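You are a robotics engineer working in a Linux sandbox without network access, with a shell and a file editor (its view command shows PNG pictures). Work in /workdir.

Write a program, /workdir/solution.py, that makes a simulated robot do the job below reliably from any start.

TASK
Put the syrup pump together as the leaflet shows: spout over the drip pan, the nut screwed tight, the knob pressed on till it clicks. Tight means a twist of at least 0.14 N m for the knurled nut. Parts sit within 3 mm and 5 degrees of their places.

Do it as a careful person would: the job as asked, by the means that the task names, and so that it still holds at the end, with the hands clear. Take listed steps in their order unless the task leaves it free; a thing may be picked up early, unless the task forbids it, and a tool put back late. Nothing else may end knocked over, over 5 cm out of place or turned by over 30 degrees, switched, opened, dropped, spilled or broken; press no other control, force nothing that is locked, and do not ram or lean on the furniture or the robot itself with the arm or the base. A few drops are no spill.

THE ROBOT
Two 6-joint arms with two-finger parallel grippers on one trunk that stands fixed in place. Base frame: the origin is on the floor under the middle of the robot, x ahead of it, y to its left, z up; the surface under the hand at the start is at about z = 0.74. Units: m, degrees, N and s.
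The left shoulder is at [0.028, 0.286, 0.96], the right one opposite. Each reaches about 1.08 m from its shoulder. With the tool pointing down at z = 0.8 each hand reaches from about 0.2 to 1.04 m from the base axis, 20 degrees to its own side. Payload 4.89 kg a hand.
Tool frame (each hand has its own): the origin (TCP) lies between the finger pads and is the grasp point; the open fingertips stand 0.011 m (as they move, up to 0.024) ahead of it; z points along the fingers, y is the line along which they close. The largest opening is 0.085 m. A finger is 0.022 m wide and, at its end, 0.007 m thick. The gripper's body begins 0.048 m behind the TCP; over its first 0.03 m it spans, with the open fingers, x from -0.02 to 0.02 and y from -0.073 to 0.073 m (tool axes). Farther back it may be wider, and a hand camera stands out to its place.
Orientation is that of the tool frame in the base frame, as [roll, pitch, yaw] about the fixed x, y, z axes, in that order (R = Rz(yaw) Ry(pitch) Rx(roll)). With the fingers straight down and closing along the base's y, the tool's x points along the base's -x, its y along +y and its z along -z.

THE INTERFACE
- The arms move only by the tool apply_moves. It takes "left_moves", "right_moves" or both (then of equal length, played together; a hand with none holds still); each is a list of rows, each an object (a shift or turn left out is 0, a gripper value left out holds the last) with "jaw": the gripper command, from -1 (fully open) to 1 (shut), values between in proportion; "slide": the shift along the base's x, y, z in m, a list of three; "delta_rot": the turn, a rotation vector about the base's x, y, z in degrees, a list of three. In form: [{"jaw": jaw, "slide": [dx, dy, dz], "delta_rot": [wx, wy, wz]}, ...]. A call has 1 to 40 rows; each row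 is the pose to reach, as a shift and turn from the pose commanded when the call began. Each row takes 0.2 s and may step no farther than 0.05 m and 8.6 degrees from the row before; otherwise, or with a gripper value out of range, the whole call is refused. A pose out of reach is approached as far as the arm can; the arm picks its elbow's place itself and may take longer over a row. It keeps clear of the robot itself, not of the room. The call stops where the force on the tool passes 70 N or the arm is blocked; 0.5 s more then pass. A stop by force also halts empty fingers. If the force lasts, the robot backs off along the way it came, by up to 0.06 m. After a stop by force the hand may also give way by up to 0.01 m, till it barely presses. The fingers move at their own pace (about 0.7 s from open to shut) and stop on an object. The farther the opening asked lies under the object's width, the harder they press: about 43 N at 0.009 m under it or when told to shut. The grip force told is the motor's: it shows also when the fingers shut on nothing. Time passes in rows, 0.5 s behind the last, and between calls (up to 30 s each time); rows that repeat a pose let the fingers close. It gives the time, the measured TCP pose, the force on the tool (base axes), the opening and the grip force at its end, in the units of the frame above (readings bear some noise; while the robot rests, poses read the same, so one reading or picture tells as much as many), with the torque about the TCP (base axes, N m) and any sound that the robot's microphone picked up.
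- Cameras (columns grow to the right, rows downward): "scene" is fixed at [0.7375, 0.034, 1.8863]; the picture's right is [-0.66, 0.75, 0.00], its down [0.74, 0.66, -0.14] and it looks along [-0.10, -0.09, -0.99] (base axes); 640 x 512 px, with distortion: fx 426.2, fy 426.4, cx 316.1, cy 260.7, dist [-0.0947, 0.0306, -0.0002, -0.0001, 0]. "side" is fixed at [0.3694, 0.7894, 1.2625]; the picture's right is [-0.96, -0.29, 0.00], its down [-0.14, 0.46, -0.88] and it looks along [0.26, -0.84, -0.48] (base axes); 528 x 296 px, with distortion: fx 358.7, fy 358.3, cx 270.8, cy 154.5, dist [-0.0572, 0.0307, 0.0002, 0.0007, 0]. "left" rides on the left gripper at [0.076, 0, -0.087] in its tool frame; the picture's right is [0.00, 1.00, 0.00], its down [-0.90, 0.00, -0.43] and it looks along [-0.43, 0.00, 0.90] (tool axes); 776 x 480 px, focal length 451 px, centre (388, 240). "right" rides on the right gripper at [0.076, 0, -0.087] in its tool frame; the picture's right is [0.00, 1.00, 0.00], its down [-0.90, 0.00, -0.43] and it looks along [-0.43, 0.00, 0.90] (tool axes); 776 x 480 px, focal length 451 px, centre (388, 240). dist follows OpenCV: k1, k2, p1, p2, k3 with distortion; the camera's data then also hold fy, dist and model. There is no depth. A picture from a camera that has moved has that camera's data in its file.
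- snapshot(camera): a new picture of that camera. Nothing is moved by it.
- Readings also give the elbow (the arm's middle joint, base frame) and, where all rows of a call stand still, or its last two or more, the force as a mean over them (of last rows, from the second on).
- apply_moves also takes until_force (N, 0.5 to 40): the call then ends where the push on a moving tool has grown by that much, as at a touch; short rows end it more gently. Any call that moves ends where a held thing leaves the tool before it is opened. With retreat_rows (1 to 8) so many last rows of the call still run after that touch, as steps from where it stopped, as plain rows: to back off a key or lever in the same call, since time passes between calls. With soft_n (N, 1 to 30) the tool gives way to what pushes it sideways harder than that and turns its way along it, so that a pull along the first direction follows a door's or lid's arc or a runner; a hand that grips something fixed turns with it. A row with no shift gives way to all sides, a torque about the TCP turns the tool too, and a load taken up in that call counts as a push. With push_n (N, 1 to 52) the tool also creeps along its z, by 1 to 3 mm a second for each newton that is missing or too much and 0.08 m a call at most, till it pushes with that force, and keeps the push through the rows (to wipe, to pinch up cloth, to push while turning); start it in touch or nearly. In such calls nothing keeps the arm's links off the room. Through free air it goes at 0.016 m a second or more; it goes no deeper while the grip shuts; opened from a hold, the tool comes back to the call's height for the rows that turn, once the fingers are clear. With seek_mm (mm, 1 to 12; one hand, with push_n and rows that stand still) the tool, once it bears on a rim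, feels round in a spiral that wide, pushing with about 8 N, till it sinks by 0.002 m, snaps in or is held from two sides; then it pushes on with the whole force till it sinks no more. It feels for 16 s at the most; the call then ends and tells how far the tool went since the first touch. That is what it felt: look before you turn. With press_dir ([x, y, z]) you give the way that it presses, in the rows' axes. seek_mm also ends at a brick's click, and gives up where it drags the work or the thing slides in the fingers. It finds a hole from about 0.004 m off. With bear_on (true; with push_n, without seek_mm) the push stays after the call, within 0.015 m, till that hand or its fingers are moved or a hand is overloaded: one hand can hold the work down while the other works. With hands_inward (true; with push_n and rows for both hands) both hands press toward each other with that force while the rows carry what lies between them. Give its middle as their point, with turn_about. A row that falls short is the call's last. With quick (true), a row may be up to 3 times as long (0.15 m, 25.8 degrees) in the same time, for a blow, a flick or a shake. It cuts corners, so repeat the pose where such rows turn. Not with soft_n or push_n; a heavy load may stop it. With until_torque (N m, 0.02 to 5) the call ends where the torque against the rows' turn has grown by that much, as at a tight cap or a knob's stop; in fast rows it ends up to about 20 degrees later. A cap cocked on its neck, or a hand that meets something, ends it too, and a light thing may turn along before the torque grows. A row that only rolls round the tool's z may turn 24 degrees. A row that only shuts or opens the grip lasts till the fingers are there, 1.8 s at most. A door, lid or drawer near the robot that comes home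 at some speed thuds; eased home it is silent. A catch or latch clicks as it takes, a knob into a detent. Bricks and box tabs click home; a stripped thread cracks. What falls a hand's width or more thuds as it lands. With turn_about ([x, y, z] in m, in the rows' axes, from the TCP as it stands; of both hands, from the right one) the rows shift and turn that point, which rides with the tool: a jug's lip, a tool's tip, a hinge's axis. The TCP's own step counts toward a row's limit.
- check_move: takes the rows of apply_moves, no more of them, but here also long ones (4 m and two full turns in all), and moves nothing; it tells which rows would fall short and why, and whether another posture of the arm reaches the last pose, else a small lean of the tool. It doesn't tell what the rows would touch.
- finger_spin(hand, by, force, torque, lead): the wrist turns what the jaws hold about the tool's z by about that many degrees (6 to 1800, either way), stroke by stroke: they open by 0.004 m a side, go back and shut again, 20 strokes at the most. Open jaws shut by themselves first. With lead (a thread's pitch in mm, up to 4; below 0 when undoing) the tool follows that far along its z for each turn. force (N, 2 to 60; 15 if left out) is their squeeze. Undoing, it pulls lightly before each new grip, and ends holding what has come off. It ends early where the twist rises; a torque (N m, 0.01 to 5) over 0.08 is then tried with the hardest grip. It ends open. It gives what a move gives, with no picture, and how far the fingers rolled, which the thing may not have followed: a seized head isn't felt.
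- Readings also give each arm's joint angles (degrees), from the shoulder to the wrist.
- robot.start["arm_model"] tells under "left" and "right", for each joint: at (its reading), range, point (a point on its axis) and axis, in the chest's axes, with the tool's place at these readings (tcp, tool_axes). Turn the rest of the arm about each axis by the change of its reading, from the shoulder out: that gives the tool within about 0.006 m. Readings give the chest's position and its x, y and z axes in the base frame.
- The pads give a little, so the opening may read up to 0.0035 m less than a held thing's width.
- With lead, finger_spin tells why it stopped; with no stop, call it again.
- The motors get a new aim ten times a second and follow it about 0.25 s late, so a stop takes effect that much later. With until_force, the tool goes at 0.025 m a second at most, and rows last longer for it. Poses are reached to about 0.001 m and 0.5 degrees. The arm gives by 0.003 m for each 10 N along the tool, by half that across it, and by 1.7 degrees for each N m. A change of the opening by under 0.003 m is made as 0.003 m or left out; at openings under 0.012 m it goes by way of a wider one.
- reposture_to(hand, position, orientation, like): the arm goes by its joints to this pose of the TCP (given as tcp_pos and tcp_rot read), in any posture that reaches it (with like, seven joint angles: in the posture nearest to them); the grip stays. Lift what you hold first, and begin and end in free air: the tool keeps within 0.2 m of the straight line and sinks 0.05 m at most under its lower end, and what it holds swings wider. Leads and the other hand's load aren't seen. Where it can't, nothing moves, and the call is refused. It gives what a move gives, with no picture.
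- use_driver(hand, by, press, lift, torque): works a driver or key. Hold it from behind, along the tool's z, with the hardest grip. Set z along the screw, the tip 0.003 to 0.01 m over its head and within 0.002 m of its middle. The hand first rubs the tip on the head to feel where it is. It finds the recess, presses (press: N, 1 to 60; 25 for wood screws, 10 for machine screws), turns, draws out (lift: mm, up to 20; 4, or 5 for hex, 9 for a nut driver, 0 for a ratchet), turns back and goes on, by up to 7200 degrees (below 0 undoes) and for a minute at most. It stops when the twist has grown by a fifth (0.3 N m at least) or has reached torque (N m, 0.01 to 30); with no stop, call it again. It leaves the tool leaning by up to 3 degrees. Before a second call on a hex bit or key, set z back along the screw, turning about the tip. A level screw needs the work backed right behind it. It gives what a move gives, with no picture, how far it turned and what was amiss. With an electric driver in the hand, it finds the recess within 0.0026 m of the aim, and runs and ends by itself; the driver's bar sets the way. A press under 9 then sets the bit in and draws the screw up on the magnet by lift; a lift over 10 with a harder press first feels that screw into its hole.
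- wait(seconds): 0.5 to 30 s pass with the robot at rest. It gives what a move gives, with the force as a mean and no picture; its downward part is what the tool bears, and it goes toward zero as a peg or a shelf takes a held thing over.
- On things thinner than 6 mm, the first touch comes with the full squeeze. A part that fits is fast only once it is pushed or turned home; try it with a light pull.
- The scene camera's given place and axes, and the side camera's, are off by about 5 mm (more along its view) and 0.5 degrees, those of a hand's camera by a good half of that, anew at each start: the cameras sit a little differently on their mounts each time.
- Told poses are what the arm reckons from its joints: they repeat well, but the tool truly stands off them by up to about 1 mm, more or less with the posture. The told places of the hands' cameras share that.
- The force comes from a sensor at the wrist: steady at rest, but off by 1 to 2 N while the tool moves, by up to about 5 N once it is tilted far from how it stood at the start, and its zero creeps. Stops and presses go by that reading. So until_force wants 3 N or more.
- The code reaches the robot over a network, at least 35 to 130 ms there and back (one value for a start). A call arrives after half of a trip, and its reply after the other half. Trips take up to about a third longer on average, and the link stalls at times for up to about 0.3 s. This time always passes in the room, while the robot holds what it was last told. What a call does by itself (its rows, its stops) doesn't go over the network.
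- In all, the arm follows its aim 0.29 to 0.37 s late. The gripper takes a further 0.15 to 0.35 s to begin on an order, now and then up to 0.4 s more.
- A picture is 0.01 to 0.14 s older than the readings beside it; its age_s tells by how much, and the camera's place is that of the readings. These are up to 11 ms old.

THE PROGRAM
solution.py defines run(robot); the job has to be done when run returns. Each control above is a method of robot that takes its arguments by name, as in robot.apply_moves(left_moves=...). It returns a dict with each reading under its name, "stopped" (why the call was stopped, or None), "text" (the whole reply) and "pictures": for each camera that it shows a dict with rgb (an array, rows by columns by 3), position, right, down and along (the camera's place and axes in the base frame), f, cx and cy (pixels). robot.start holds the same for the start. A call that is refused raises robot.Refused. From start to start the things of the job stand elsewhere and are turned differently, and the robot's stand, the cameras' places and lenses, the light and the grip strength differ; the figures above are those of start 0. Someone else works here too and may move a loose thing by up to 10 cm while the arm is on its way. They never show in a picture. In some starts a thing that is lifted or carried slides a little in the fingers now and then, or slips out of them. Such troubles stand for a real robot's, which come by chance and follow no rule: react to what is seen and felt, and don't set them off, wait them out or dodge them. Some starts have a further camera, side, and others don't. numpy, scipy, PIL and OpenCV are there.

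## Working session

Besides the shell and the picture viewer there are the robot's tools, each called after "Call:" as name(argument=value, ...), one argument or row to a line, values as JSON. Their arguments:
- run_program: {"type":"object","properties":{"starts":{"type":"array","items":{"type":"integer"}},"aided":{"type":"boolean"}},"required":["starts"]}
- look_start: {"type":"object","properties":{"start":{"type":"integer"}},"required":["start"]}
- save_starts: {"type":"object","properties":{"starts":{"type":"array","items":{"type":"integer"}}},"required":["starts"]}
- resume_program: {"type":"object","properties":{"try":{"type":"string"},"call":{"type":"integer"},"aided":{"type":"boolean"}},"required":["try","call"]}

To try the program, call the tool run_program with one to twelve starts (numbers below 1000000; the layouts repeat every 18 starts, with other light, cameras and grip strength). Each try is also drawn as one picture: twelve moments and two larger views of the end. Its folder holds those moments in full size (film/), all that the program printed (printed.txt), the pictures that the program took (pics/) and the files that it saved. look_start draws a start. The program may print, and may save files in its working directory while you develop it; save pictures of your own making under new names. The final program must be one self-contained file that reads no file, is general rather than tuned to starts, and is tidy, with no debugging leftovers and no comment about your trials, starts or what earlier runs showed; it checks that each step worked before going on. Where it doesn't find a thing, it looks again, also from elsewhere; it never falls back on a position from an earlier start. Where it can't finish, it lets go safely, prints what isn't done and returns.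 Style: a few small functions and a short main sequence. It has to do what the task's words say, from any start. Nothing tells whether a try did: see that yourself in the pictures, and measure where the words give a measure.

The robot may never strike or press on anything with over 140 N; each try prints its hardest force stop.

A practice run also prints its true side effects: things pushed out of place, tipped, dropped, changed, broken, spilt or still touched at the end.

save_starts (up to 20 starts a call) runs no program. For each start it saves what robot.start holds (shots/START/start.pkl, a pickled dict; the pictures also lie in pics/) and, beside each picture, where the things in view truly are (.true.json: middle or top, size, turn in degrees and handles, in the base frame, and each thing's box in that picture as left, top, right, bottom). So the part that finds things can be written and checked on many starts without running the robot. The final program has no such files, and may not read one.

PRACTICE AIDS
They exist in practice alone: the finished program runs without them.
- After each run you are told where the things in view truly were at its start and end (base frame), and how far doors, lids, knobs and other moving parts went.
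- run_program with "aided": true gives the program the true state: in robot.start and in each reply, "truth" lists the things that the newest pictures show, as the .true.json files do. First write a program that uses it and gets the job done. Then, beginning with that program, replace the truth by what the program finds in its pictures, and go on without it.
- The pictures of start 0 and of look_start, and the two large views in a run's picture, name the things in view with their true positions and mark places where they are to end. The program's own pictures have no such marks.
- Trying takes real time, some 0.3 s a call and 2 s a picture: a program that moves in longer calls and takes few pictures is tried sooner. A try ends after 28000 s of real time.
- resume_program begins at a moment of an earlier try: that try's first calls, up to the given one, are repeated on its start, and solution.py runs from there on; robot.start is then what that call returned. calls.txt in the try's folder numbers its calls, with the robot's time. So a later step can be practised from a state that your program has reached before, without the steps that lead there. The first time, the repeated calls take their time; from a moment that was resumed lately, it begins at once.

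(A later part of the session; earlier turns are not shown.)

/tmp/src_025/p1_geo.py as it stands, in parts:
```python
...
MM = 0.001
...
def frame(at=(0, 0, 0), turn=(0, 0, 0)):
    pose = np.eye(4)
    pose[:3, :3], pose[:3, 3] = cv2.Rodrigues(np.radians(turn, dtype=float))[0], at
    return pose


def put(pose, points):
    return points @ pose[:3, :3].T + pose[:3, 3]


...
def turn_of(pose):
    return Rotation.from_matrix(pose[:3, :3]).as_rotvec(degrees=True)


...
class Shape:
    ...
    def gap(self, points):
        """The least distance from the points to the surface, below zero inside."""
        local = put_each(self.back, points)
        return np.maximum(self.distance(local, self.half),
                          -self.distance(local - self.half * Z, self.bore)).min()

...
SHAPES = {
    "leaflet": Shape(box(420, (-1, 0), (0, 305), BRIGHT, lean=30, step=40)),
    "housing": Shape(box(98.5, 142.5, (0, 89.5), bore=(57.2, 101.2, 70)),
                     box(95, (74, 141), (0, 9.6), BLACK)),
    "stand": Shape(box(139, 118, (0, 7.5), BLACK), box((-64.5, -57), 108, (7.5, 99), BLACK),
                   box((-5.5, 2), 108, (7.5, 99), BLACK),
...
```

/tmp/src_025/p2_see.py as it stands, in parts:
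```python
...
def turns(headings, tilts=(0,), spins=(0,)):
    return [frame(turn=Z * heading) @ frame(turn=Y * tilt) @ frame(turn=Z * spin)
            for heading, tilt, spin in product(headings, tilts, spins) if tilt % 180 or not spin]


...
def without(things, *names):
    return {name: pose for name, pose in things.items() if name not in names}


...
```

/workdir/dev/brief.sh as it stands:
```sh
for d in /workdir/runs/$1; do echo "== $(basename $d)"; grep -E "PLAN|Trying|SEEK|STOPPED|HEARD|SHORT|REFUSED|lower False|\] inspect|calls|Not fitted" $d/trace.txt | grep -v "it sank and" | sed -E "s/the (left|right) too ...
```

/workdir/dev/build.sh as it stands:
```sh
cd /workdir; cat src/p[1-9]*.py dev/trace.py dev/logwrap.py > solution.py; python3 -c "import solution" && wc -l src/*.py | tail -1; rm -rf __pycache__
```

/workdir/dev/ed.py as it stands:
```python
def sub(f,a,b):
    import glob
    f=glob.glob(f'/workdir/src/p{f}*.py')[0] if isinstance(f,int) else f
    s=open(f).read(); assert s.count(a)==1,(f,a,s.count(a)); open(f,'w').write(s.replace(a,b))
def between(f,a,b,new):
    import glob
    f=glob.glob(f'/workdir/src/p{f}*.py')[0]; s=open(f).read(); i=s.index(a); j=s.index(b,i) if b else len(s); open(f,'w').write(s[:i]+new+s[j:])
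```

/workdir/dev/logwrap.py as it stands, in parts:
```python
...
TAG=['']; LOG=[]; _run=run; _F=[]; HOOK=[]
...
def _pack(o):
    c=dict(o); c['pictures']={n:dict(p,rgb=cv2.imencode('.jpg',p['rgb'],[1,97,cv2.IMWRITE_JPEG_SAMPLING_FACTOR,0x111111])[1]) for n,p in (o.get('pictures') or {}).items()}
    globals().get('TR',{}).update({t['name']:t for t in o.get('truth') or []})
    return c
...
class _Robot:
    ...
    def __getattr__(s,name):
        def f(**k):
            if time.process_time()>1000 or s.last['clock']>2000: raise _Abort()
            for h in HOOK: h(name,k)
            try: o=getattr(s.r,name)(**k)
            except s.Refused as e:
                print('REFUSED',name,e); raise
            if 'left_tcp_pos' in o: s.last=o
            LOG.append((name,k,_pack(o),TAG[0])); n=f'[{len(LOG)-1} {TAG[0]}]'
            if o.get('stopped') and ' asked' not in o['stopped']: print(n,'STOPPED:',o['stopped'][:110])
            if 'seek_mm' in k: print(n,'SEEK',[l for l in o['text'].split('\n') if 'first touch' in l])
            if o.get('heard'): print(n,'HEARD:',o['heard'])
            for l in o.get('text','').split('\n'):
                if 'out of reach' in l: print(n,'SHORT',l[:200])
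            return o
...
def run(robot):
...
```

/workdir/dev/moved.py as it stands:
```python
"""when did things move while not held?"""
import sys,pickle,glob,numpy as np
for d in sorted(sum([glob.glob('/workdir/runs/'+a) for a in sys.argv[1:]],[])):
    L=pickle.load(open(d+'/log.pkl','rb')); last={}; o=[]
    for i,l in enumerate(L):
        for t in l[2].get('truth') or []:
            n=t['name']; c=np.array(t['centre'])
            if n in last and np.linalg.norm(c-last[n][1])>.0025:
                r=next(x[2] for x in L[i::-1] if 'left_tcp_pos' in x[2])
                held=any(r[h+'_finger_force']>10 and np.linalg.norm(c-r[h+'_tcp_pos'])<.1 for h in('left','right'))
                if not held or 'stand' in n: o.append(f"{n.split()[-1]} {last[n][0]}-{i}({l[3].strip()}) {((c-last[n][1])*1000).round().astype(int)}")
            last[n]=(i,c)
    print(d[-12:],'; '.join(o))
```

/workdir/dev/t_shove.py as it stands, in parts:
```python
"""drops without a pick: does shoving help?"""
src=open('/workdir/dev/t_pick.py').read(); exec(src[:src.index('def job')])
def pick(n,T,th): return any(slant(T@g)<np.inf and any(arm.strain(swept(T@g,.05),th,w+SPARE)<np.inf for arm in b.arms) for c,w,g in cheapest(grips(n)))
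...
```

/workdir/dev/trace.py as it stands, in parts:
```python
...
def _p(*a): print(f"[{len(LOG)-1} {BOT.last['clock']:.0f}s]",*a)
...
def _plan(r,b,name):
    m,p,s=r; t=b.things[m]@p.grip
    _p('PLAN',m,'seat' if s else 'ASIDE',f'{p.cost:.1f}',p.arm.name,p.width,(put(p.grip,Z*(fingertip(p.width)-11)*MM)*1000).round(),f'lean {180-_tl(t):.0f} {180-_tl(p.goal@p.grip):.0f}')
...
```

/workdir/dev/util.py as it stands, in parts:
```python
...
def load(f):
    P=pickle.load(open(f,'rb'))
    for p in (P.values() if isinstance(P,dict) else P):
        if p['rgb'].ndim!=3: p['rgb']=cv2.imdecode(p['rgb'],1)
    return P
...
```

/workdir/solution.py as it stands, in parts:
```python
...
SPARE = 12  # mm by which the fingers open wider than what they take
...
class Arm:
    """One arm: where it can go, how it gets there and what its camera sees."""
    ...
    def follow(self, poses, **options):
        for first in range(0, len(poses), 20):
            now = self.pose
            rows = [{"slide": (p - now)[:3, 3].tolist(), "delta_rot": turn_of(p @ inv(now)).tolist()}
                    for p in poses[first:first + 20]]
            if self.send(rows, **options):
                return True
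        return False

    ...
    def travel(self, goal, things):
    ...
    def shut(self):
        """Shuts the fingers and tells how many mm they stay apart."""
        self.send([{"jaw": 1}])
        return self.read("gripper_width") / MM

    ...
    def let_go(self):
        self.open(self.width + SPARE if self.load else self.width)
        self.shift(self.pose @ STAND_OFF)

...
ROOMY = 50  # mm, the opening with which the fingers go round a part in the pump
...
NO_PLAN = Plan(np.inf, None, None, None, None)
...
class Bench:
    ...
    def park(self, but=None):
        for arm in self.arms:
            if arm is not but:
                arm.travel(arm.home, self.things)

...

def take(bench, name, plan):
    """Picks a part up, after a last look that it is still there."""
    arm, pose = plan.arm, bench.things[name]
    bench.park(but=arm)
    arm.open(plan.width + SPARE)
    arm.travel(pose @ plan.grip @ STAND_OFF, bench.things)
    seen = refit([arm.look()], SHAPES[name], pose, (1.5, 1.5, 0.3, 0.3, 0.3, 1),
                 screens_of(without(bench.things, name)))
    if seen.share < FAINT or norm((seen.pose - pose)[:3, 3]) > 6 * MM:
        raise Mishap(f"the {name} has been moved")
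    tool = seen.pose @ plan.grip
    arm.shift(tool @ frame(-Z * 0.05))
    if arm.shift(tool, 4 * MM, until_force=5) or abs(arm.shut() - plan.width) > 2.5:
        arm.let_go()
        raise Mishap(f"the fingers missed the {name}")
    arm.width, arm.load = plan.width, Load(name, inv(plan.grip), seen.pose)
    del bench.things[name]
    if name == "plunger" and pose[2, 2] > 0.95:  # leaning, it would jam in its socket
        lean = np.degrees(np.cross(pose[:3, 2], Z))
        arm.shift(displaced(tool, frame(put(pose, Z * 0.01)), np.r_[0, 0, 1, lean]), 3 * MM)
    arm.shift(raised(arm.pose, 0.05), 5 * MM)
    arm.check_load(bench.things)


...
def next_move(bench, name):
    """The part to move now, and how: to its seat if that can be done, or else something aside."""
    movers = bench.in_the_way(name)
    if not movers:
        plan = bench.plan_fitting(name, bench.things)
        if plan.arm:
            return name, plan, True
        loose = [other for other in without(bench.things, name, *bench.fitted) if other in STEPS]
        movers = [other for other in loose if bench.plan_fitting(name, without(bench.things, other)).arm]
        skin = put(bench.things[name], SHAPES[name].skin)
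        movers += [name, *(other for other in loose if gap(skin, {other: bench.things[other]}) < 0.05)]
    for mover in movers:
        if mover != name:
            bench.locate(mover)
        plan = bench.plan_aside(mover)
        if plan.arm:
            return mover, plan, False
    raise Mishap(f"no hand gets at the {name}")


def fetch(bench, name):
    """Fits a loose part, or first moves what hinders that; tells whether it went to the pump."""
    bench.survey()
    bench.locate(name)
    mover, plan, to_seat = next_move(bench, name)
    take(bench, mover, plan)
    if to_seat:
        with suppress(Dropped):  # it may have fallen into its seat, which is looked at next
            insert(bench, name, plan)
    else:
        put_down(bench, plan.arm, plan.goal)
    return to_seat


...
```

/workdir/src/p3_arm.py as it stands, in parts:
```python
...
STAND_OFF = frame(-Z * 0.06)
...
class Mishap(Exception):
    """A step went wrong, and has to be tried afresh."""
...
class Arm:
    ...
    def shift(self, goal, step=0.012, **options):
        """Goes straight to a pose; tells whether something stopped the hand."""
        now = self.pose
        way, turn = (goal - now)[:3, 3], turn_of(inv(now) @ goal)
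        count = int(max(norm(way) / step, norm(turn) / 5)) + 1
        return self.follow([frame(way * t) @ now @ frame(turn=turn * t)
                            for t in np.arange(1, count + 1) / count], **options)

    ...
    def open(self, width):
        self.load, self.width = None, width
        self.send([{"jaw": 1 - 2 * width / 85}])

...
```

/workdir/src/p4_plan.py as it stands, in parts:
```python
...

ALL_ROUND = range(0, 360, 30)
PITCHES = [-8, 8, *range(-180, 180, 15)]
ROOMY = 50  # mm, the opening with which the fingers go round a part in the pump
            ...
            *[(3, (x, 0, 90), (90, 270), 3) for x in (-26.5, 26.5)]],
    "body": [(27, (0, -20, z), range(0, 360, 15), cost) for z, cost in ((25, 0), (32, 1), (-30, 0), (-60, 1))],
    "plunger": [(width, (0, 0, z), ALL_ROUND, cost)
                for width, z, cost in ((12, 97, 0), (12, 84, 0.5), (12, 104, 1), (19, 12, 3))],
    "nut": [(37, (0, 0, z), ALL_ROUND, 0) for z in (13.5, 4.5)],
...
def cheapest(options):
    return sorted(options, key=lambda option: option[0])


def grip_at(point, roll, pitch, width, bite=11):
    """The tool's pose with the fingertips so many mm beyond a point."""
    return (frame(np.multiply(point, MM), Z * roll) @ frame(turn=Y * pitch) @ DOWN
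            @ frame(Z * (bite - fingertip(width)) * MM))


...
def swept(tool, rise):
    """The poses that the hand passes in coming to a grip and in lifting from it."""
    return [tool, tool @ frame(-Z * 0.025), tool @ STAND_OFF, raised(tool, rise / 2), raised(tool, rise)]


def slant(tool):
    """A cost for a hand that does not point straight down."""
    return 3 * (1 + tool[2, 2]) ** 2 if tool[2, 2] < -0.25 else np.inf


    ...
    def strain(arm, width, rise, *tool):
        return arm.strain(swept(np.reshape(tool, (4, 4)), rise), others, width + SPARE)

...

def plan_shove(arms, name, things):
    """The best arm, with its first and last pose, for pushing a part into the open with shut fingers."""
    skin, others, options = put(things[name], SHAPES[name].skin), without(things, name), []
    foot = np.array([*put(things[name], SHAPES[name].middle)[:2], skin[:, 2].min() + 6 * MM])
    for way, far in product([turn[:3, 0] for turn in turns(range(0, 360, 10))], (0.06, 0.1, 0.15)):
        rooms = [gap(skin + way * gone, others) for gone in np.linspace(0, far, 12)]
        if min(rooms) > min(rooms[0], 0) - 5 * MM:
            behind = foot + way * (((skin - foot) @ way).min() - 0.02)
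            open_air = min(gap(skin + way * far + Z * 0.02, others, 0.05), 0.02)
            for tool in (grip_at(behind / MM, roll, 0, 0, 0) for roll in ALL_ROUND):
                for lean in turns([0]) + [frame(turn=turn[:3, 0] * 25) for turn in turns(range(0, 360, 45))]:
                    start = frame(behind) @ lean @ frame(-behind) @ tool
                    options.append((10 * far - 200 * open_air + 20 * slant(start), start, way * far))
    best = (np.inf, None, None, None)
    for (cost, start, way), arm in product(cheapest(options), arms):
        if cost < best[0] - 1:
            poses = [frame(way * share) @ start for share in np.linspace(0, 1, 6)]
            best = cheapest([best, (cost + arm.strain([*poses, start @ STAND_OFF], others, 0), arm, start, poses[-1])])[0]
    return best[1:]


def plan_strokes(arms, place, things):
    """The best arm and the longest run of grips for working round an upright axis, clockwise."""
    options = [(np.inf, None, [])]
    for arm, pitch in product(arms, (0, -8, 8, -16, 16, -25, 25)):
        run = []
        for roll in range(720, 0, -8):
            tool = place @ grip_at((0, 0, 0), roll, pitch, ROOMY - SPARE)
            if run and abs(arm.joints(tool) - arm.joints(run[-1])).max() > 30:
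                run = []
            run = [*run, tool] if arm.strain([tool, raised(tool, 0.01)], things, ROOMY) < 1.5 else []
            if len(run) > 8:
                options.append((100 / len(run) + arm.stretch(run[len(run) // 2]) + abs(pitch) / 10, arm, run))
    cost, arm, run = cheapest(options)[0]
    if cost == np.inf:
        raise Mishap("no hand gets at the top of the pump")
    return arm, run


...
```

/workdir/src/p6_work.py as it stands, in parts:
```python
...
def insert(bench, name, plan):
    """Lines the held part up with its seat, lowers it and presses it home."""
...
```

```bash
cd /workdir; cat > /tmp/e.py <<'EOF'
import sys; sys.path.insert(0,'/workdir/dev')
from ed import *
between(4,'def plan_shove','def plan_strokes','''def shoves(skin, others):
    """Ways of pushing a part, along or off the nearest thing: cost, the tool's first pose, its shift."""
    nearest = others[min(others, key=lambda other: gap(skin, {other: others[other]}, 0.1))]
    for turn, far in product(turns(FINE_ROUND), (0.06, 0.11, 0.16)):
        lane = frame([*skin.mean(0)[:2], skin[:, 2].min() + 7 * MM], turn_of(nearest @ turn))
        way, behind = lane[:3, 0] * far, put(inv(lane), skin)[:, 0].min() - 0.02
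        if gap(np.vstack(np.linspace(skin, skin + way, 12)) + Z * 5 * MM, others) > -3 * MM:
            cost = 10 * far - 200 * min(gap(skin + way + Z * 0.02, others, 0.05), 0.02)
            for aside, roll, pitch, spin in product((0, -6, 6), LEANS, LEANS, range(0, 360, 90)):
                tool = lane @ frame((behind, aside * MM, 0), (roll, pitch, 0)) @ grip_at(0, spin, 0, 0, 0)
                yield cost + 10 * slant(tool) + abs(aside) / 3 + (spin % 180 == 0), tool, way


def plan_shove(arms, name, things):
    """The best arm, with its first and last pose, for pushing a part into the open."""
    skin, others = put(things[name], SHAPES[name].skin), without(things, name)
    for (_, tool, way), arm in product(cheapest(shoves(skin, others)), arms):
        poses = [frame(way * share) @ tool for share in np.linspace(0, 1, 7)]
        if all(arm.strain([pose, pose @ STAND_OFF], near, 0) < 5
               for pose, near in zip(poses, [things, *[others] * 6])):
            return arm, poses[0], poses[-1]
    raise Mishap(f"no hand gets at the {name}")


''')
sub(4,'ALL_ROUND = range(0, 360, 30)\n','ALL_ROUND, FINE_ROUND = range(0, 360, 30), range(0, 360, 15)\nLEANS = (0, -15, 15, -30, 30, -50, 50)\n')
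sub(4,'(27, (0, -20, z), range(0, 360, 15), cost)','(27, (0, -20, z), FINE_ROUND, cost)')
sub(4,'''(width, (0, 0, z), ALL_ROUND, cost)
                for width, z, cost in ((12, 97, 0), (12, 84, 0.5), (12, 104, 1), (19, 12, 3))''','''(width, (0, 0, z), FINE_ROUND, cost)
                for width, z, cost in ((12, 97, 0), (12, 84, 0.5), (12, 104, 1), (19, 12, 3), (19, 52, 3))''')
EOF
python3 /tmp/e.py;  export OMP_NUM_THREADS=1 OPENBLAS_NUM_THREADS=1; time timeout 570 python3 dev/t_shove.py knob,nut,plunger 90 | tr '\n' ';'
```

```text
knob 4 1 3 s;knob 35 1 7 s;knob 67 1 2 s;knob 74 1 1 s;knob 82 1 7 s;knob 87 1 2 s;knob 76 0 74 s;multiprocessing.pool.RemoteTraceback: 
"""
Traceback (most recent call last):
  File "/workdir/dev/t_shove.py", line 12, in job
    arm,s,e=plan_shove(b.arms,n,{**th,n:T})
            ~~~~~~~~~~^^^^^^^^^^^^^^^^^^^^^
  File "/workdir/src/p4_plan.py", line 110, in plan_shove
    raise Mishap(f"no hand gets at the {name}")
Mishap: no hand gets at the knob
"""

The above exception was the direct cause of the following exception:

Traceback (most recent call last):
  File "/workdir/dev/t_shove.py", line 21, in <module>
    grips(n); ims+=[x for x in Pool(2).map(job,[(n,k) for k in range(int(sys.argv[2]))],1) if x is not None]
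                               ~~~~~~~~~~~^^^^^^^^^^^^^^^^^^^^^^^^^^^^^^^^^^^^^^^^^^^^^^^^
Mishap: no hand gets at the knob

real	4m5.914s
user	6m55.976s
sys	0m0.405s
```

View /workdir/pics/a.png

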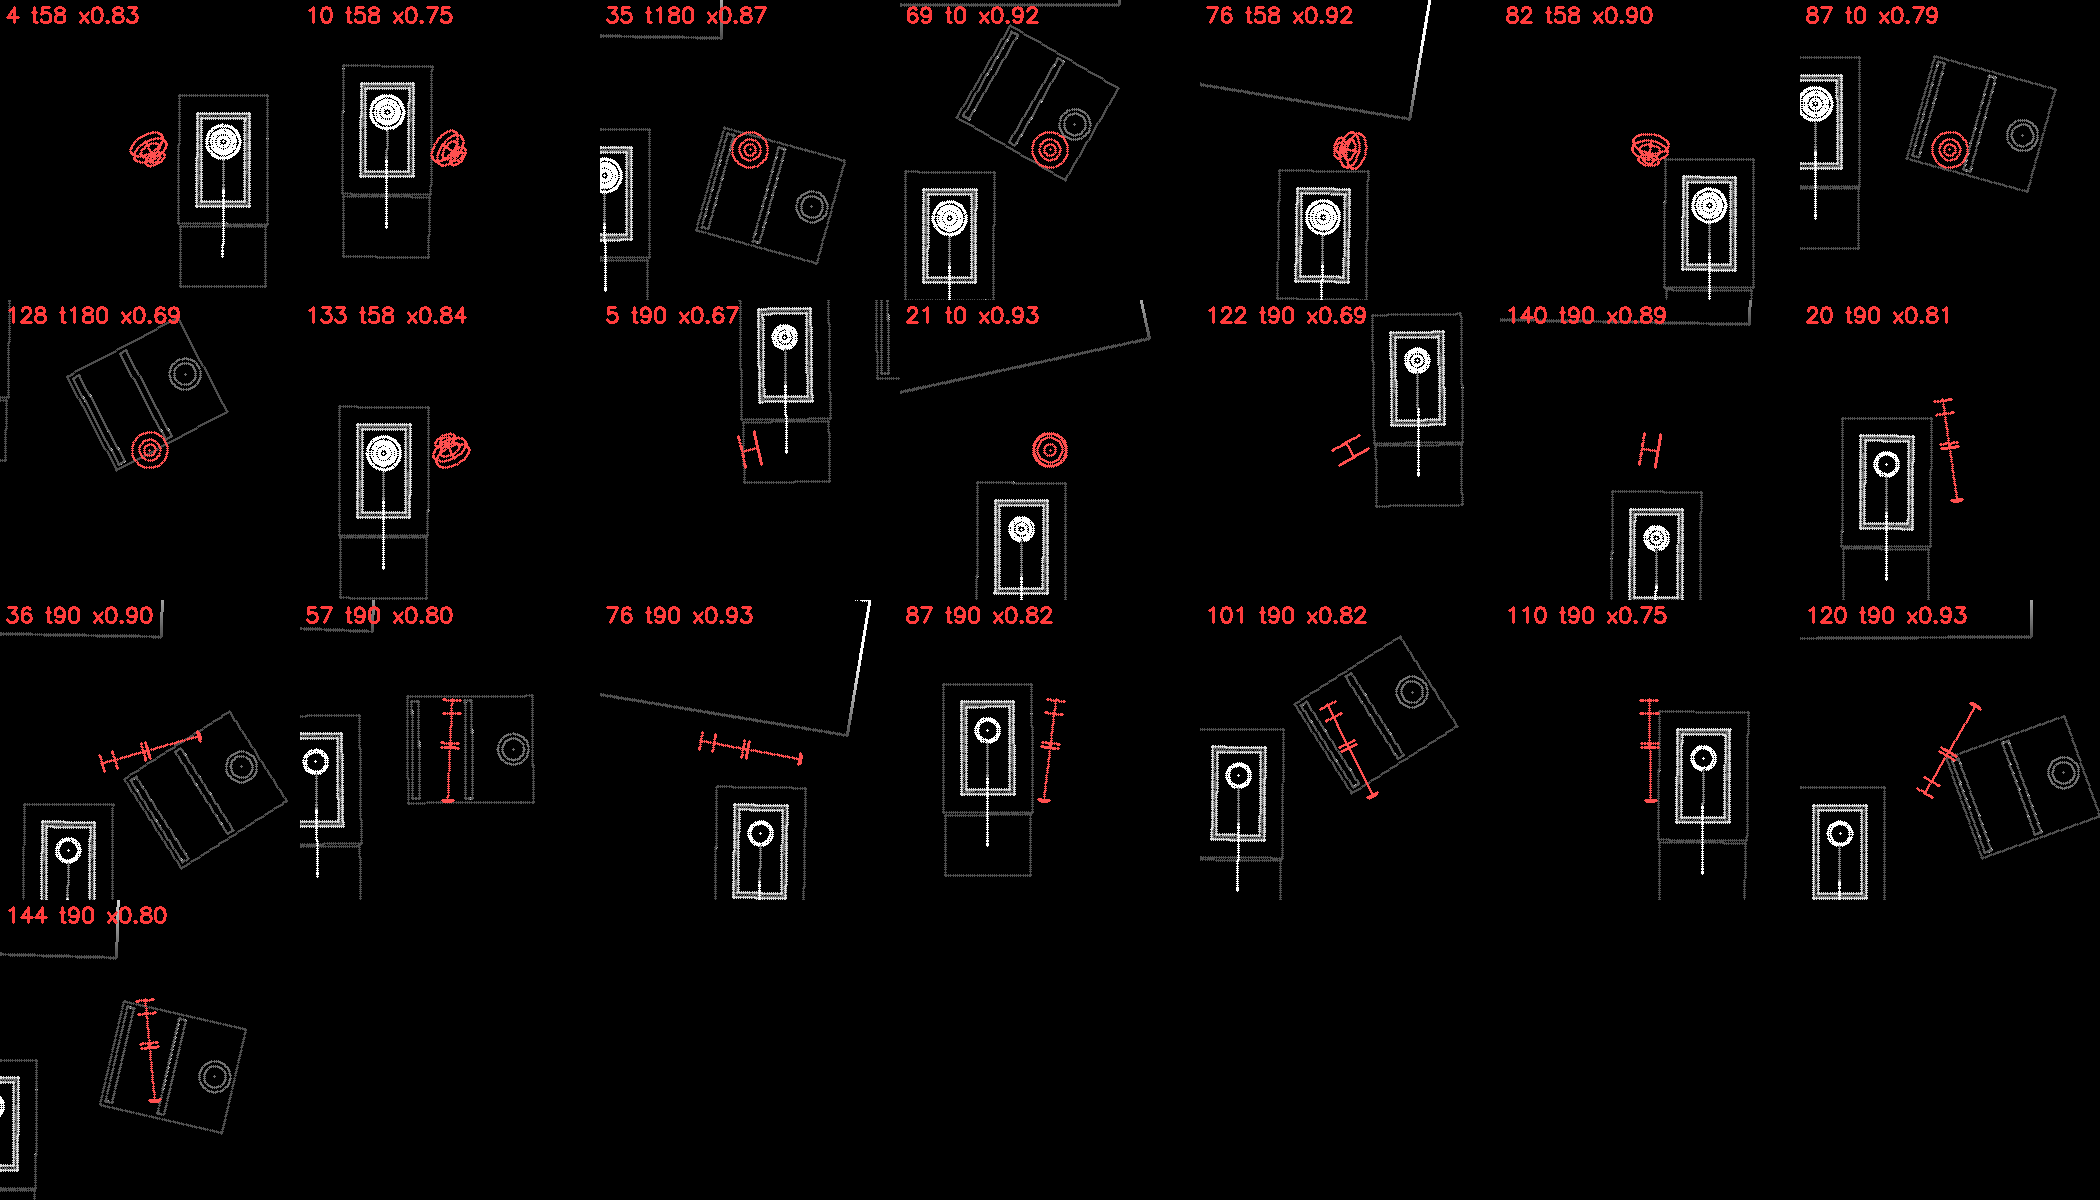

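```bash
cd /workdir; cat > /tmp/e.py <<'EOF'
import sys; sys.path.insert(0,'/workdir/dev')
from ed import *
sub(4,'''        poses = [frame(way * share) @ tool for share in np.linspace(0, 1, 7)]
        if all(arm.strain([pose, pose @ STAND_OFF], near, 0) < 5
               for pose, near in zip(poses, [things, *[others] * 6])):
            return arm, poses[0], poses[-1]
''','''        lane = (frame(way * share) @ tool for share in np.linspace(1, 0, 7))
        if arm.strain(lane, others, 0) < np.inf and arm.strain(swept(tool, 0), things, 0) < np.inf:
            return arm, tool, frame(way) @ tool
''')
sub('/workdir/dev/t_shove.py','''        arm,s,e=plan_shove(b.arms,n,{**th,n:T})
        if not arm: break
''','''        try: arm,s,e=plan_shove(b.arms,n,{**th,n:T})
        except Mishap: break
''')
sub('/workdir/dev/t_shove.py','(1,2,3)','(1,2)')
EOF
python3 /tmp/e.py;  export OMP_NUM_THREADS=1 OPENBLAS_NUM_THREADS=1; time python3 dev/t_shove.py knob,nut,plunger 90 | tr '\n' ';'
```

```text
knob 4 1 4 s;knob 10 0 81 s;knob 5 0 99 s;knob 35 1 4 s;knob 67 1 3 s;knob 31 0 26 s;knob 69 1 17 s;knob 74 1 1 s;knob 76 0 35 s;knob 72 0 52 s;knob 87 1 5 s;knob 82 1 8 s;nut 5 1 5 s;nut 21 1 3 s;nut 14 1 47 s;nut 64 0 64 s;plunger 1 2 15 s;plunger 35 0 20 s;plunger 20 2 40 s;plunger 36 1 3 s;plunger 57 1 1 s;plunger 68 1 4 s;plunger 76 1 5 s;plunger 70 0 32 s;plunger 87 1 18 s;plunger 88 0 56 s;
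real	8m17.418s
user	14m34.061s
sys	0m0.764s
```

```bash
cd /workdir; cat > /tmp/e.py <<'EOF'
import sys; sys.path.insert(0,'/workdir/dev')
from ed import *
sub(6,'''def take(bench, name, plan):''','''def approach(bench, arm, tool, width):
    bench.park(but=arm)
    arm.open(width)
    arm.travel(tool @ STAND_OFF, bench.things)


def shove(bench, name):
    """Pushes a part that no grip fits out into the open, with shut fingers."""
    arm, start, end = plan_shove(bench.arms, name, bench.things)
    approach(bench, arm, start, 0)
    if not arm.shift(start, 4 * MM, until_force=4):
        arm.shift(end, 4 * MM, until_force=4)
        arm.shift(start)
    arm.let_go()


def take(bench, name, plan):''')
sub(6,'''    bench.park(but=arm)
    arm.open(plan.width + SPARE)
    arm.travel(pose @ plan.grip @ STAND_OFF, bench.things)
''','''    approach(bench, arm, pose @ plan.grip, plan.width + SPARE)
''')
sub(6,'''    bench.park(but=arm)
    arm.open(ROOMY)
    arm.travel(run[0] @ STAND_OFF, bench.things)
''','''    approach(bench, arm, run[0], ROOMY)
''')
sub(6,'''            return mover, plan, False
    raise Mishap(f"no hand gets at the {name}")
''','''            return mover, plan, False
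    return name, NO_PLAN, False
''')
sub(6,'''    take(bench, mover, plan)
    if to_seat:''','''    if not plan.arm:
        shove(bench, mover)
        return False
    take(bench, mover, plan)
    if to_seat:''')
sub('/workdir/dev/trace.py','''    m,p,s=r; t=''','''    m,p,s=r
    if not p.arm: return _p('PLAN SHOVE',m)
    t=''')
sub('/workdir/dev/logwrap.py',"time.process_time()>1000 or s.last['clock']>2000","time.process_time()>1800 or s.last['clock']>3600")
EOF
python3 /tmp/e.py
cat > dev/fault.py <<'EOF'


# ---- dev fault injection: open the fingers once during the carry of some parts
DROP=PARTS; _rng=[]
_ft=Arm.follow
def _follow(s,poses,**o):
    if s.load and s.load.name in DROP and TAG[0].startswith('sight'):
        if not _rng: _rng.append(np.random.default_rng(int(s.robot.start['pictures']['scene']['rgb'].sum())))
        DROP.remove(s.load.name); now=s.pose
        d=np.array([norm((p-now)[:2,3]) for p in poses]); k=int(np.argmax(d>=_rng[0].uniform(0.1,1)*d[-1]))
        _ft(s,poses[:max(k-3,0)]); now=s.pose
        rows=[{"slide": (p - now)[:3, 3].tolist(), "delta_rot": turn_of(p @ inv(now)).tolist(),"jaw":1-2*(s.width+16)/85} for p in poses[max(k-3,0):k+1]]
        s.robot.apply_moves(**{s.name+'_moves':rows+rows[-1:]*3}); _p('PLAN DROPPED',s.load.name,(put(poses[k]@s.load.pose,SHAPES[s.load.name].middle)*1000).round())
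        s.shut(); poses=poses[k:]
    return _ft(s,poses,**o)
Arm.follow=_follow
EOF
cat > dev/buildf.sh <<'EOF'
cd /workdir; sh dev/build.sh; sed "s/PARTS/'$1'.split(',')/" dev/fault.py >> solution.py
EOF
sh dev/build.sh; export OMP_NUM_THREADS=1 OPENBLAS_NUM_THREADS=1; sed -i 's/        except Mishap: o+=. NONE.; break/        except Mishap: o+=" NONE"; break\n        if not p.arm: o+=" SHOVE"; break/' dev/t_drop.py; time timeout 560 python3 dev/t_drop.py jar 12
```

```text
 1299 total
jar 992 grips 1 s
ok   jar k0 L0 tilt 0/0 at [643.  88.] gap 24: [ 1 r w56 lean 0/0 -> SEAT] 0s
ok   jar k1 L1 tilt 90/0 at [646. -69.] gap 14: [ 8 r w3 lean 60/30 -> SEAT] 0s
ok   jar k2 L10 tilt 90/90 at [424. -10.] gap 46: [ 3 l w56 lean 60/30 -> SEAT] 0s
ok   jar k4 L14 tilt 0/0 at [810. 205.] gap 19: [ 1 l w56 lean 0/0 -> SEAT] 0s
ok   jar k3 L12 tilt 180/0 at [591. 259.] gap 1000: [ 5 l w56 lean 45/45 -> 90] [ 3 l w56 lean 60/30 -> SEAT] 3s
ok   jar k6 L17 tilt 90/90 at [798.  71.] gap 33: [ 8 r w56 lean 15/75 -> SEAT] 0s
ok   jar k7 L2 tilt 180/0 at [655.  -0.] gap 26: [ 5 l w56 lean 45/45 -> 90] [ 3 l w56 lean 60/30 -> SEAT] 3s
ok   jar k8 L3 tilt 0/0 at [904. 205.] gap 8: [ 1 l w56 lean 8/8 -> SEAT] 0s
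FAIL jar k5 L15 tilt 90/0 at [767. 244.] gap 122: [body 0 r w27 lean 36/50 -> 79] SHOVE 19s
ok   jar k10 L5 tilt 90/90 at [845. 207.] gap 21: [ 3 l w56 lean 0/0 -> 90] [ 3 l w56 lean 60/30 -> SEAT] 4s
ok   jar k11 L6 tilt 180/0 at [957. 277.] gap 21: [ 5 l w56 lean 45/45 -> 90] [ 3 l w56 lean 60/30 -> SEAT] 3s
FAIL jar k9 L4 tilt 90/0 at [893. 382.] gap 23: [body 0 r w27 lean 19/19 -> 79] [nut 1 l w37 lean 0/0 -> 0] SHOVE 25s
jar 10 / 12
real	0m40.692s
user	1m8.177s
sys	0m2.861s
```

```bash
cd /workdir; export OMP_NUM_THREADS=1 OPENBLAS_NUM_THREADS=1; M='FALLS["jar"]=[(90,0)]
'; MOD="$M" python3 dev/t_pick.py jar 60;  MOD="$M"'HOLDS["jar"]+=[(3,(x,y,97),(0,180),5) for x in (-12,12) for y in (-48.5,48.5)]' python3 dev/t_pick.py jar 60; MOD="$M"'HOLDS["jar"]+=[(3,(x,y,94),(0,180),5) for x in (-12,12) for y in (-48.5,48.5)]' python3 dev/t_pick.py jar 60; python3 dev/t_pick.py body 60
```

```text
jar 992 fails 29
jar 1000 fails 23
jar 1000 fails 23
body 2862 fails 1
```

```bash
cd /workdir; sh dev/buildf.sh jar,body,plunger,nut,knob
```

```text
 1299 total
```

Call:
run_program(
  starts=[73,77,79,83,84,87],
  aided=true,
)

```text
start 73: the program ran to its end; ended at 1502 s after 598 calls; force stops 0; side effects: sy pump was dropped, not set down; sy jar was dropped, not set down; sy nut was dropped, not set down; sy plunger was dropped, not set down; picture: runs/026_start73/film.png
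truly, at the start (base frame, m): syrup jar middle [0.837, 0.078, 0.79], turned 20.0 degrees; pump body middle [0.703, -0.175, 0.772], turned 167.0 degrees; plunger middle [0.79, -0.173, 0.806], turned -103.0 degrees; knurled nut middle [0.805, 0.188, 0.749], turned -164.0 degrees; pump knob middle [0.801, -0.308, 0.754], turned 17.0 degrees; pump stand middle [0.793, -0.123, 0.79], turned -103.0 degrees
truly, at the end (base frame, m): syrup jar middle [0.72, 0.08, 0.81], turned 89.0 degrees; pump body middle [0.689, 0.081, 0.841], turned -92.0 degrees; plunger middle [0.741, 0.079, 0.897], turned 25.0 degrees; knurled nut middle [0.74, 0.079, 0.902], turned -87.0 degrees; pump knob middle [0.741, 0.079, 0.957], turned 23.0 degrees
The pump is put together.

start 77: the program ran to its end; ended at 560 s after 216 calls; force stops 0; side effects: none; picture: runs/026_start77/film.png
truly, at the start (base frame, m): syrup jar middle [0.908, 0.342, 0.79], turned 154.0 degrees; pump body middle [0.817, -0.273, 0.772], turned 63.0 degrees; plunger middle [0.882, -0.204, 0.806], turned -56.0 degrees; knurled nut middle [0.759, 0.211, 0.749], turned -10.0 degrees; pump knob middle [0.826, -0.541, 0.754], turned 18.0 degrees
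truly, at the end (base frame, m): syrup jar middle [0.69, 0.222, 0.768], turned -48.0 degrees; pump body middle [0.817, -0.273, 0.772], turned 63.0 degrees; plunger middle [0.882, -0.204, 0.806], turned -56.0 degrees; knurled nut middle [0.54, 0.19, 0.749], turned -12.0 degrees; pump knob middle [0.826, -0.541, 0.754], turned 18.0 degrees
Not fitted: jar, body, plunger, nut, knob.

start 79: the program ran to its end; ended at 1449 s after 653 calls; force stops 0; side effects: sy jar was dropped, not set down; sy plunger was dropped, not set down; sy nut was dropped, not set down; picture: runs/026_start79/film.png
truly, at the start (base frame, m): syrup jar middle [0.663, 0.127, 0.79], turned -27.0 degrees; pump body middle [0.534, -0.262, 0.766], turned -157.0 degrees; plunger middle [0.782, -0.293, 0.805], turned -94.0 degrees; knurled nut middle [0.659, 0.353, 0.749], turned 72.0 degrees; pump knob middle [0.697, -0.424, 0.754], turned 18.0 degrees; pump stand middle [0.785, -0.245, 0.79], turned -94.0 degrees
truly, at the end (base frame, m): syrup jar middle [0.72, -0.07, 0.81], turned 89.0 degrees; pump body middle [0.689, -0.069, 0.841], turned -91.0 degrees; plunger middle [0.74, -0.071, 0.897], turned 134.0 degrees; knurled nut middle [0.74, -0.071, 0.902], turned -18.0 degrees; pump knob middle [0.74, -0.071, 0.957], turned 84.0 degrees
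The pump is put together.

start 83: the program ran to its end; ended at 522 s after 218 calls; force stops 0; side effects: none; picture: runs/026_start83/film.png
truly, at the start (base frame, m): syrup jar middle [0.632, 0.367, 0.79], turned 45.0 degrees; pump body middle [0.425, -0.297, 0.766], turned 7.0 degrees; plunger middle [0.584, -0.348, 0.805], turned -88.0 degrees; knurled nut middle [0.723, 0.067, 0.749], turned 0.0 degrees; pump knob middle [0.712, -0.443, 0.754], turned -151.0 degrees; pump stand middle [0.583, -0.3, 0.79], turned -88.0 degrees
truly, at the end (base frame, m): syrup jar middle [0.614, 0.009, 0.768], turned -79.0 degrees; pump body middle [0.425, -0.297, 0.766], turned 7.0 degrees; plunger middle [0.584, -0.348, 0.805], turned -88.0 degrees; knurled nut middle [0.723, 0.067, 0.749], turned 0.0 degrees; pump knob middle [0.712, -0.443, 0.754], turned -151.0 degrees
Not fitted: jar, body, plunger, nut, knob.

start 84: the program ran to its end; ended at 1130 s after 606 calls; force stops 0; side effects: sy nut on the floor; sy pump was dropped, not set down; sy nut was dropped, not set down; sy plunger was dropped, not set down; picture: runs/026_start84/film.png
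truly, at the start (base frame, m): syrup jar middle [0.738, 0.258, 0.79], turned 55.0 degrees; pump body middle [0.998, 0.052, 0.766], turned 3.0 degrees; plunger middle [0.905, -0.271, 0.805], turned -70.0 degrees; knurled nut middle [0.851, 0.243, 0.749], turned -27.0 degrees; pump knob middle [0.75, -0.316, 0.754], turned 147.0 degrees; pump stand middle [0.889, -0.226, 0.79], turned -70.0 degrees
truly, at the end (base frame, m): syrup jar middle [0.82, -0.02, 0.81], turned 90.0 degrees; pump body middle [0.789, -0.019, 0.841], turned -90.0 degrees; plunger middle [0.84, -0.02, 0.898], turned -78.0 degrees; knurled nut middle [-1.285, -1.987, 0.019], turned 78.0 degrees; pump knob middle [0.75, -0.316, 0.754], turned 147.0 degrees
Not fitted: nut, knob.

start 87: the program ran to its end; ended at 1281 s after 571 calls; force stops 0; side effects: sy pump was dropped, not set down; sy nut was dropped, not set down; sy jar was dropped, not set down; picture: runs/026_start87/film.png
truly, at the start (base frame, m): syrup jar middle [0.76, 0.297, 0.79], turned -73.0 degrees; pump body middle [0.737, -0.128, 0.821], turned 165.0 degrees; plunger middle [0.805, -0.288, 0.805], turned -90.0 degrees; knurled nut middle [0.557, 0.204, 0.749], turned 64.0 degrees; pump knob middle [0.838, -0.434, 0.754], turned 113.0 degrees; pump stand middle [0.805, -0.24, 0.79], turned -90.0 degrees
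truly, at the end (base frame, m): syrup jar middle [0.77, -0.07, 0.81], turned 89.0 degrees; pump body middle [0.739, -0.069, 0.841], turned -92.0 degrees; plunger middle [0.79, -0.071, 0.897], turned -8.0 degrees; knurled nut middle [0.79, -0.071, 0.902], turned 61.0 degrees; pump knob middle [0.79, -0.071, 0.957], turned 109.0 degrees
The pump is put together.
```

```bash
cd /workdir; sh dev/brief.sh '026_*' 100 | grep -vE "inspect \(.*-> -?[0-2]\.|HEARD"; python3 dev/moved.py '026*' | cut -c1-600
```

```text
== 026_start73
[73 331s] PLAN jar seat 2.2 left 56 [  0. -38.  91.] lean 1 0
[85 386s] PLAN DROPPED jar [736.   6. 932.]
[93 397s] inspect ('jar',) -> inf
[102 425s] PLAN jar ASIDE 5.7 right 56 [0. 0. 9.] lean 45 45
[125 480s] PLAN jar seat 3.1 right 56 [ 0.  0. 91.] lean 60 30
[188 594s] PLAN body seat 2.3 right 27 [  0. -20.  25.] lean 47 30
[200 646s] PLAN DROPPED body [756.   5. 965.]
[208 656s] inspect ('body',) -> inf
[217 688s] PLAN body seat 2.7 left 27 [  0. -20.  25.] lean 51 30
[255 lower ] SEEK [': [0.0006, 0.0012, -0.0012]']
[279 823s] PLAN plunger seat 0.5 right 12 [ 0.  0. 97.] lean 8 8
[295 872s] PLAN DROPPED plunger [754. -35. 986.]
[305 883s] inspect ('plunger',) -> inf
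[315 911s] PLAN plunger seat 6.0 right 12 [-5. -1. 98.] lean 20 75
[357 lower ] SEEK [': [0.0026, 0.0029, -0.0475]']
[389 1048s] PLAN nut seat 0.9 left 37 [ 0.  0. 14.] lean 0 0
[401 1079s] PLAN DROPPED nut [761. 168. 949.]
[409 1090s] inspect ('nut',) -> inf
[417 1112s] PLAN nut seat 0.9 left 37 [ 0.  0. 14.] lean 0 0
[468 1185s] inspect ('nut',) -> 9.9
[512 1326s] PLAN knob seat 0.6 right 39 [ 0.  0. 18.] lean 0 0
[524 1354s] PLAN DROPPED knob [ 746.   94. 1009.]
[534 1375s] inspect ('knob',) -> inf
[543 1394s] PLAN knob seat 0.4 left 39 [ 0.  0. 18.] lean 3 0
[579 lower ] SEEK [': [-0.0014, 0.0007, -0.0107]']
calls 599 pictures 118 clock 1501.5 cpu 642
== 026_start77
[25 94s] PLAN jar seat 0.5 left 56 [ 0.  0. 91.] lean 0 0
[37 129s] PLAN DROPPED jar [769. -99. 926.]
[45 140s] inspect ('jar',) -> inf
[59 185s] PLAN nut ASIDE 1.3 left 37 [ 0.  0. 14.] lean 0 0
[83 243s] PLAN SHOVE jar
[99 285s] PLAN jar seat 7.8 left 3 [ 0. 48. 90.] lean 60 30
Trying again: the fingers missed the jar
[118 326s] PLAN SHOVE jar
[134 366s] PLAN SHOVE jar
[150 411s] PLAN jar seat 7.5 left 3 [ 0. 48. 90.] lean 60 30
Trying again: the fingers missed the jar
[168 449s] PLAN jar seat 7.5 left 3 [ 0. 48. 90.] lean 60 30
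Trying again: the fingers missed the jar
[185 486s] PLAN jar seat 7.5 left 3 [  0. -48.  90.] lean 60 30
Trying again: the fingers missed the jar
[204 527s] PLAN jar seat 7.6 left 3 [  0. -48.  90.] lean 60 30
Trying again: the fingers missed the jar
Not fitted: jar, body, plunger, nut, knob.
calls 217 pictures 49 clock 559.6 cpu 181
== 026_start79
[25 95s] PLAN jar seat 0.5 left 56 [ 0.  0. 91.] lean 0 0
[37 125s] PLAN DROPPED jar [715.  41. 919.]
[45 135s] inspect ('jar',) -> inf
[54 166s] PLAN jar seat 7.8 left 3 [  0. -48.  90.] lean 60 30
[116 284s] PLAN body seat 3.6 left 27 [  0. -20.  25.] lean 37 45
[129 sight ] STOPPED:  4 (left hand): the held thing left the tool; the commanded pose is now the me
[138 358s] inspect ('body',) -> inf
[146 388s] PLAN body seat 4.2 right 27 [  0. -20.  25.] lean 24 60
[186 lower ] SEEK [': [-0.0011, 0.0006, -0.0069]']
[210 515s] PLAN plunger seat 0.2 right 12 [ 0.  0. 97.] lean 0 0
[224 564s] PLAN DROPPED plunger [ 688. -131. 1000.]
[232 574s] inspect ('plunger',) -> inf
[241 598s] PLAN plunger seat 6.9 right 12 [-5.  0. 98.] lean 15 75
[287 lower ] SEEK [': [-0.003, -0.0006, -0.031]']
[308 713s] inspect ('plunger',) -> 15.8
[354 803s] PLAN nut seat 1.3 left 37 [ 0.  0. 14.] lean 0 0
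[366 832s] PLAN DROPPED nut [776.  24. 997.]
[374 842s] inspect ('nut',) -> inf
[383 866s] PLAN nut seat 1.1 left 37 [ 0.  0. 14.] lean 0 0
[433 947s] inspect ('nut',) -> 9.2
[476 1080s] PLAN knob seat 0.3 right 39 [ 0.  0. 18.] lean 0 0
[488 1107s] PLAN DROPPED knob [ 743. -312.  889.]
[496 1117s] inspect ('knob',) -> inf
[504 1133s] PLAN knob ASIDE 7.8 right 39 [ 6.  4. 10.] lean 45 55
[528 1190s] PLAN knob seat 1.3 right 39 [ 0.  0. 18.] lean 50 8
[539 sight ] STOPPED:  3 (right hand): the held thing left the tool; the commanded pose is now the m
[546 1223s] inspect ('knob',) -> inf
[554 1237s] PLAN knob ASIDE 7.4 right 39 [ 4. -6. 10.] lean 45 55
Trying again: the knob has been moved
[566 1266s] PLAN knob ASIDE 7.6 right 39 [-6.  4. 10.] lean 45 55
[590 1325s] PLAN knob seat 2.6 right 39 [ 0.  0. 18.] lean 45 45
[632 lower ] SEEK [': [-0.0013, -0.0015, -0.0109]']
calls 654 pictures 124 clock 1449.4 cpu 419
== 026_start83
[25 85s] PLAN jar seat 0.5 left 56 [ 0.  0. 91.] lean 0 0
[37 114s] PLAN DROPPED jar [747. 165. 887.]
[45 125s] inspect ('jar',) -> inf
[54 155s] PLAN jar seat 7.7 left 3 [ 0. 48. 90.] lean 60 30
Trying again: the fingers missed the jar
[73 198s] PLAN jar seat 7.5 left 3 [ 0. 48. 90.] lean 60 30
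Trying again: the fingers missed the jar
[92 235s] PLAN jar seat 7.5 left 3 [ 0. 48. 90.] lean 60 30
Trying again: the fingers missed the jar
[111 274s] PLAN jar seat 7.5 left 3 [ 0. 48. 90.] lean 60 30
Trying again: the fingers missed the jar
[130 312s] PLAN jar seat 7.5 left 3 [ 0. 48. 90.] lean 60 30
Trying again: the fingers missed the jar
[149 351s] PLAN jar seat 7.5 left 3 [ 0. 48. 90.] lean 60 30
Trying again: the fingers missed the jar
[168 391s] PLAN jar seat 7.7 left 3 [ 0. 48. 90.] lean 60 30
Trying again: the fingers missed the jar
[187 430s] PLAN jar seat 7.8 left 3 [ 0. 48. 90.] lean 60 30
Trying again: the fingers missed the jar
[206 470s] PLAN jar seat 8.0 left 3 [  0. -48.  90.] lean 61 30
Trying again: the fingers missed the jar
Not fitted: jar, body, plunger, nut, knob.
calls 219 pictures 49 clock 522.2 cpu 178
== 026_start84
[26 94s] PLAN jar seat 0.8 left 56 [ 0.  0. 91.] lean 0 0
[38 124s] PLAN DROPPED jar [780. 188. 913.]
[46 135s] inspect ('jar',) -> inf
[55 164s] PLAN jar seat 0.8 left 56 [ 0.  0. 91.] lean 0 0
[116 271s] PLAN body ASIDE 3.9 left 27 [  0. -20. -30.] lean 27 26
[142 355s] PLAN body seat 2.2 left 27 [  0. -20.  25.] lean 50 30
[154 385s] PLAN DROPPED body [633. 128. 983.]
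[162 396s] inspect ('body',) -> inf
[171 430s] PLAN body seat 2.5 left 27 [  0. -20.  25.] lean 50 30
[232 537s] PLAN plunger seat 0.6 right 12 [ 0.  0. 97.] lean 8 8
[245 583s] PLAN DROPPED plunger [ 886. -101. 1001.]
[253 592s] inspect ('plunger',) -> inf
[261 613s] PLAN plunger seat 1.6 right 12 [ 0.  0. 97.] lean 8 8
[325 718s] PLAN nut seat 2.8 left 37 [-1. -0. 18.] lean 8 8
[337 747s] PLAN DROPPED nut [ 797.  -89. 1008.]
[345 757s] inspect ('nut',) -> inf
Trying again: the nut is nowhere to be seen
Trying again: the nut is nowhere to be seen
Trying again: the nut is nowhere to be seen
Trying again: the nut is nowhere to be seen
Trying again: the nut is nowhere to be seen
Trying again: the nut is nowhere to be seen
Trying again: the nut is nowhere to be seen
Trying again: the nut is nowhere to be seen
Trying again: the nut is nowhere to be seen
Not fitted: nut, knob.
calls 607 pictures 162 clock 1129.7 cpu 289
== 026_start87
[34 118s] PLAN body ASIDE 0.1 right 27 [  0. -20.  25.] lean 34 50
[59 200s] PLAN jar seat 0.6 left 56 [ 0.  0. 91.] lean 0 0
[67 ] STOPPED:  8 (left hand): the held thing left the tool; the commanded pose is now the measured 
Trying again: the jar sits askew in the fingers
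Trying again: the jar left the fingers
[79 244s] PLAN jar seat 0.6 left 56 [ 0.  0. 91.] lean 0 0
[91 273s] PLAN DROPPED jar [812. 124. 920.]
[99 284s] inspect ('jar',) -> inf
[108 314s] PLAN jar seat 7.5 left 3 [ 0. 48. 90.] lean 60 30
[170 429s] PLAN body seat 2.3 right 27 [  0. -20.  25.] lean 50 30
[182 460s] PLAN DROPPED body [ 650. -230.  965.]
[190 472s] inspect ('body',) -> inf
[198 503s] PLAN body seat 2.5 right 27 [  0. -20.  25.] lean 52 30
[259 614s] PLAN plunger seat 0.2 right 12 [ 0.  0. 97.] lean 3 0
[273 660s] PLAN DROPPED plunger [ 721.  -31. 1008.]
[283 678s] inspect ('plunger',) -> inf
[293 705s] PLAN plunger seat 6.8 right 12 [ -3.  -1. 108.] lean 47 45
[356 833s] PLAN nut seat 1.2 right 37 [ 0.  0. 14.] lean 0 0
[370 873s] PLAN DROPPED nut [ 717.  -19. 1000.]
[378 884s] inspect ('nut',) -> inf
[389 911s] PLAN nut seat 2.8 right 37 [ 0.  1. 18.] lean 8 8
[441 1000s] inspect ('nut',) -> 10.4
[484 1131s] PLAN knob seat 0.3 right 39 [ 0.  0. 18.] lean 0 0
[496 1158s] PLAN DROPPED knob [ 885. -170.  959.]
[504 1168s] inspect ('knob',) -> inf
[514 1188s] PLAN knob seat 5.2 right 39 [ 0.  0. 18.] lean 17 75
calls 572 pictures 110 clock 1280.5 cpu 387
/026_start73 jar 84-85(sight) [-216 -208 -146]; body 199-200(sight) [-105  -44 -203]; plunger 199-200(sight) [-5 -1 -1]; stand 199-200(sight) [ 1 -4  0]; plunger 294-295(sight) [  83  -17 -203]; nut 400-401(sight) [  -3   13 -181]; knob 523-524(sight) [  83  134 -234]; knob 524-525(sight) [ 1 -3 -1]; leaflet 545-545() [287 -78   0]; leaflet 545-546() [-287   78    0]; leaflet 546-546() [287 -78   0]; leaflet 546-547() [-287   78    0]; leaflet 547-547() [287 -78   0]; leaflet 547-548() [-287   78    0]; leaflet 548-548() [287 -78   0]; leaflet 548-549() [-287   78    0]; leaflet 549-549() [287
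/026_start77 jar 36-37(sight) [ -83  308 -152]; jar 105-106() [ 16 -13   0]; jar 155-156() [-12 -18   0]; jar 173-174() [-10 -18   0]; jar 191-192() [-13 -14   0]; jar 210-211() [ 13 -16   0]
/026_start79 jar 36-37(sight) [ -84   10 -137]; body 128-129(sight) [-18 -36 -50]; plunger 223-224(sight) [-193 -103 -220]; nut 365-366(sight) [  -7  -89 -232]; knob 487-488(sight) [  52 -106  -66]; knob 518-519() [ 9  1 -3]; knob 538-539(sight) [-73 -48 -52]; knob 555-556() [ 60 -60   0]; knob 556-557() [ 11 -11   0]; knob 580-581() [ 2 -6  0]
/026_start83 jar 36-37(sight) [ -42 -102  -98]; jar 60-61() [-16 -13   0]; jar 79-80() [-13 -16   0]; jar 98-99() [-10 -16   0]; jar 117-118() [ -9 -18   0]; jar 136-137() [ -6 -20   0]; jar 155-156() [ -3 -20   0]; jar 174-175() [  0 -21   0]; jar 193-194() [  3 -21   0]; jar 212-213() [  6 -19   0]
/026_start84 jar 37-38(sight) [   0   -2 -110]; body 153-154(sight) [ -78 -157 -260]; plunger 244-245(sight) [   0   18 -177]; nut 336-337(sight) [ 119  699 -460]; nut 337-338(sight) [-873  779 -524]; nut 338-339(sight) [-611  -40    0]; nut 339-340(inspect nut) [-215 -972    0]; nut 340-341(inspect nut) [ -85 -386    0]; nut 341-342(inspect nut) [ -3 -14   0]; nut 342-343(inspect nut) [-125 -566    0]; nut 343-344(inspect nut) [ -66 -297    0]; nut 344-345(inspect nut) [ -2 -11   0]; nut 345-346() [ -263 -1196     0]
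/026_start87 jar 66-67() [ 6 -2  0]; jar 90-91(sight) [   8   42 -140]; body 181-182(sight) [  15  193 -228]; plunger 272-273(sight) [  38  -69 -148]; nut 369-370(sight) [   4   -8 -217]; knob 495-496(sight) [  81   51 -143]; leaflet 516-516() [ 319 -152    0]; leaflet 516-517() [-319  152    0]; leaflet 517-517() [ 319 -152    0]; leaflet 517-518() [-319  152    0]; leaflet 518-518() [ 319 -152    0]; leaflet 518-519() [-319  152    0]; leaflet 519-519() [ 319 -152    0]; leaflet 519-520() [-319  152    0]; leaflet 520-520() [ 319 -152    0]; leaflet 520-521() [-319  152    0]; leaflet 521-52
```

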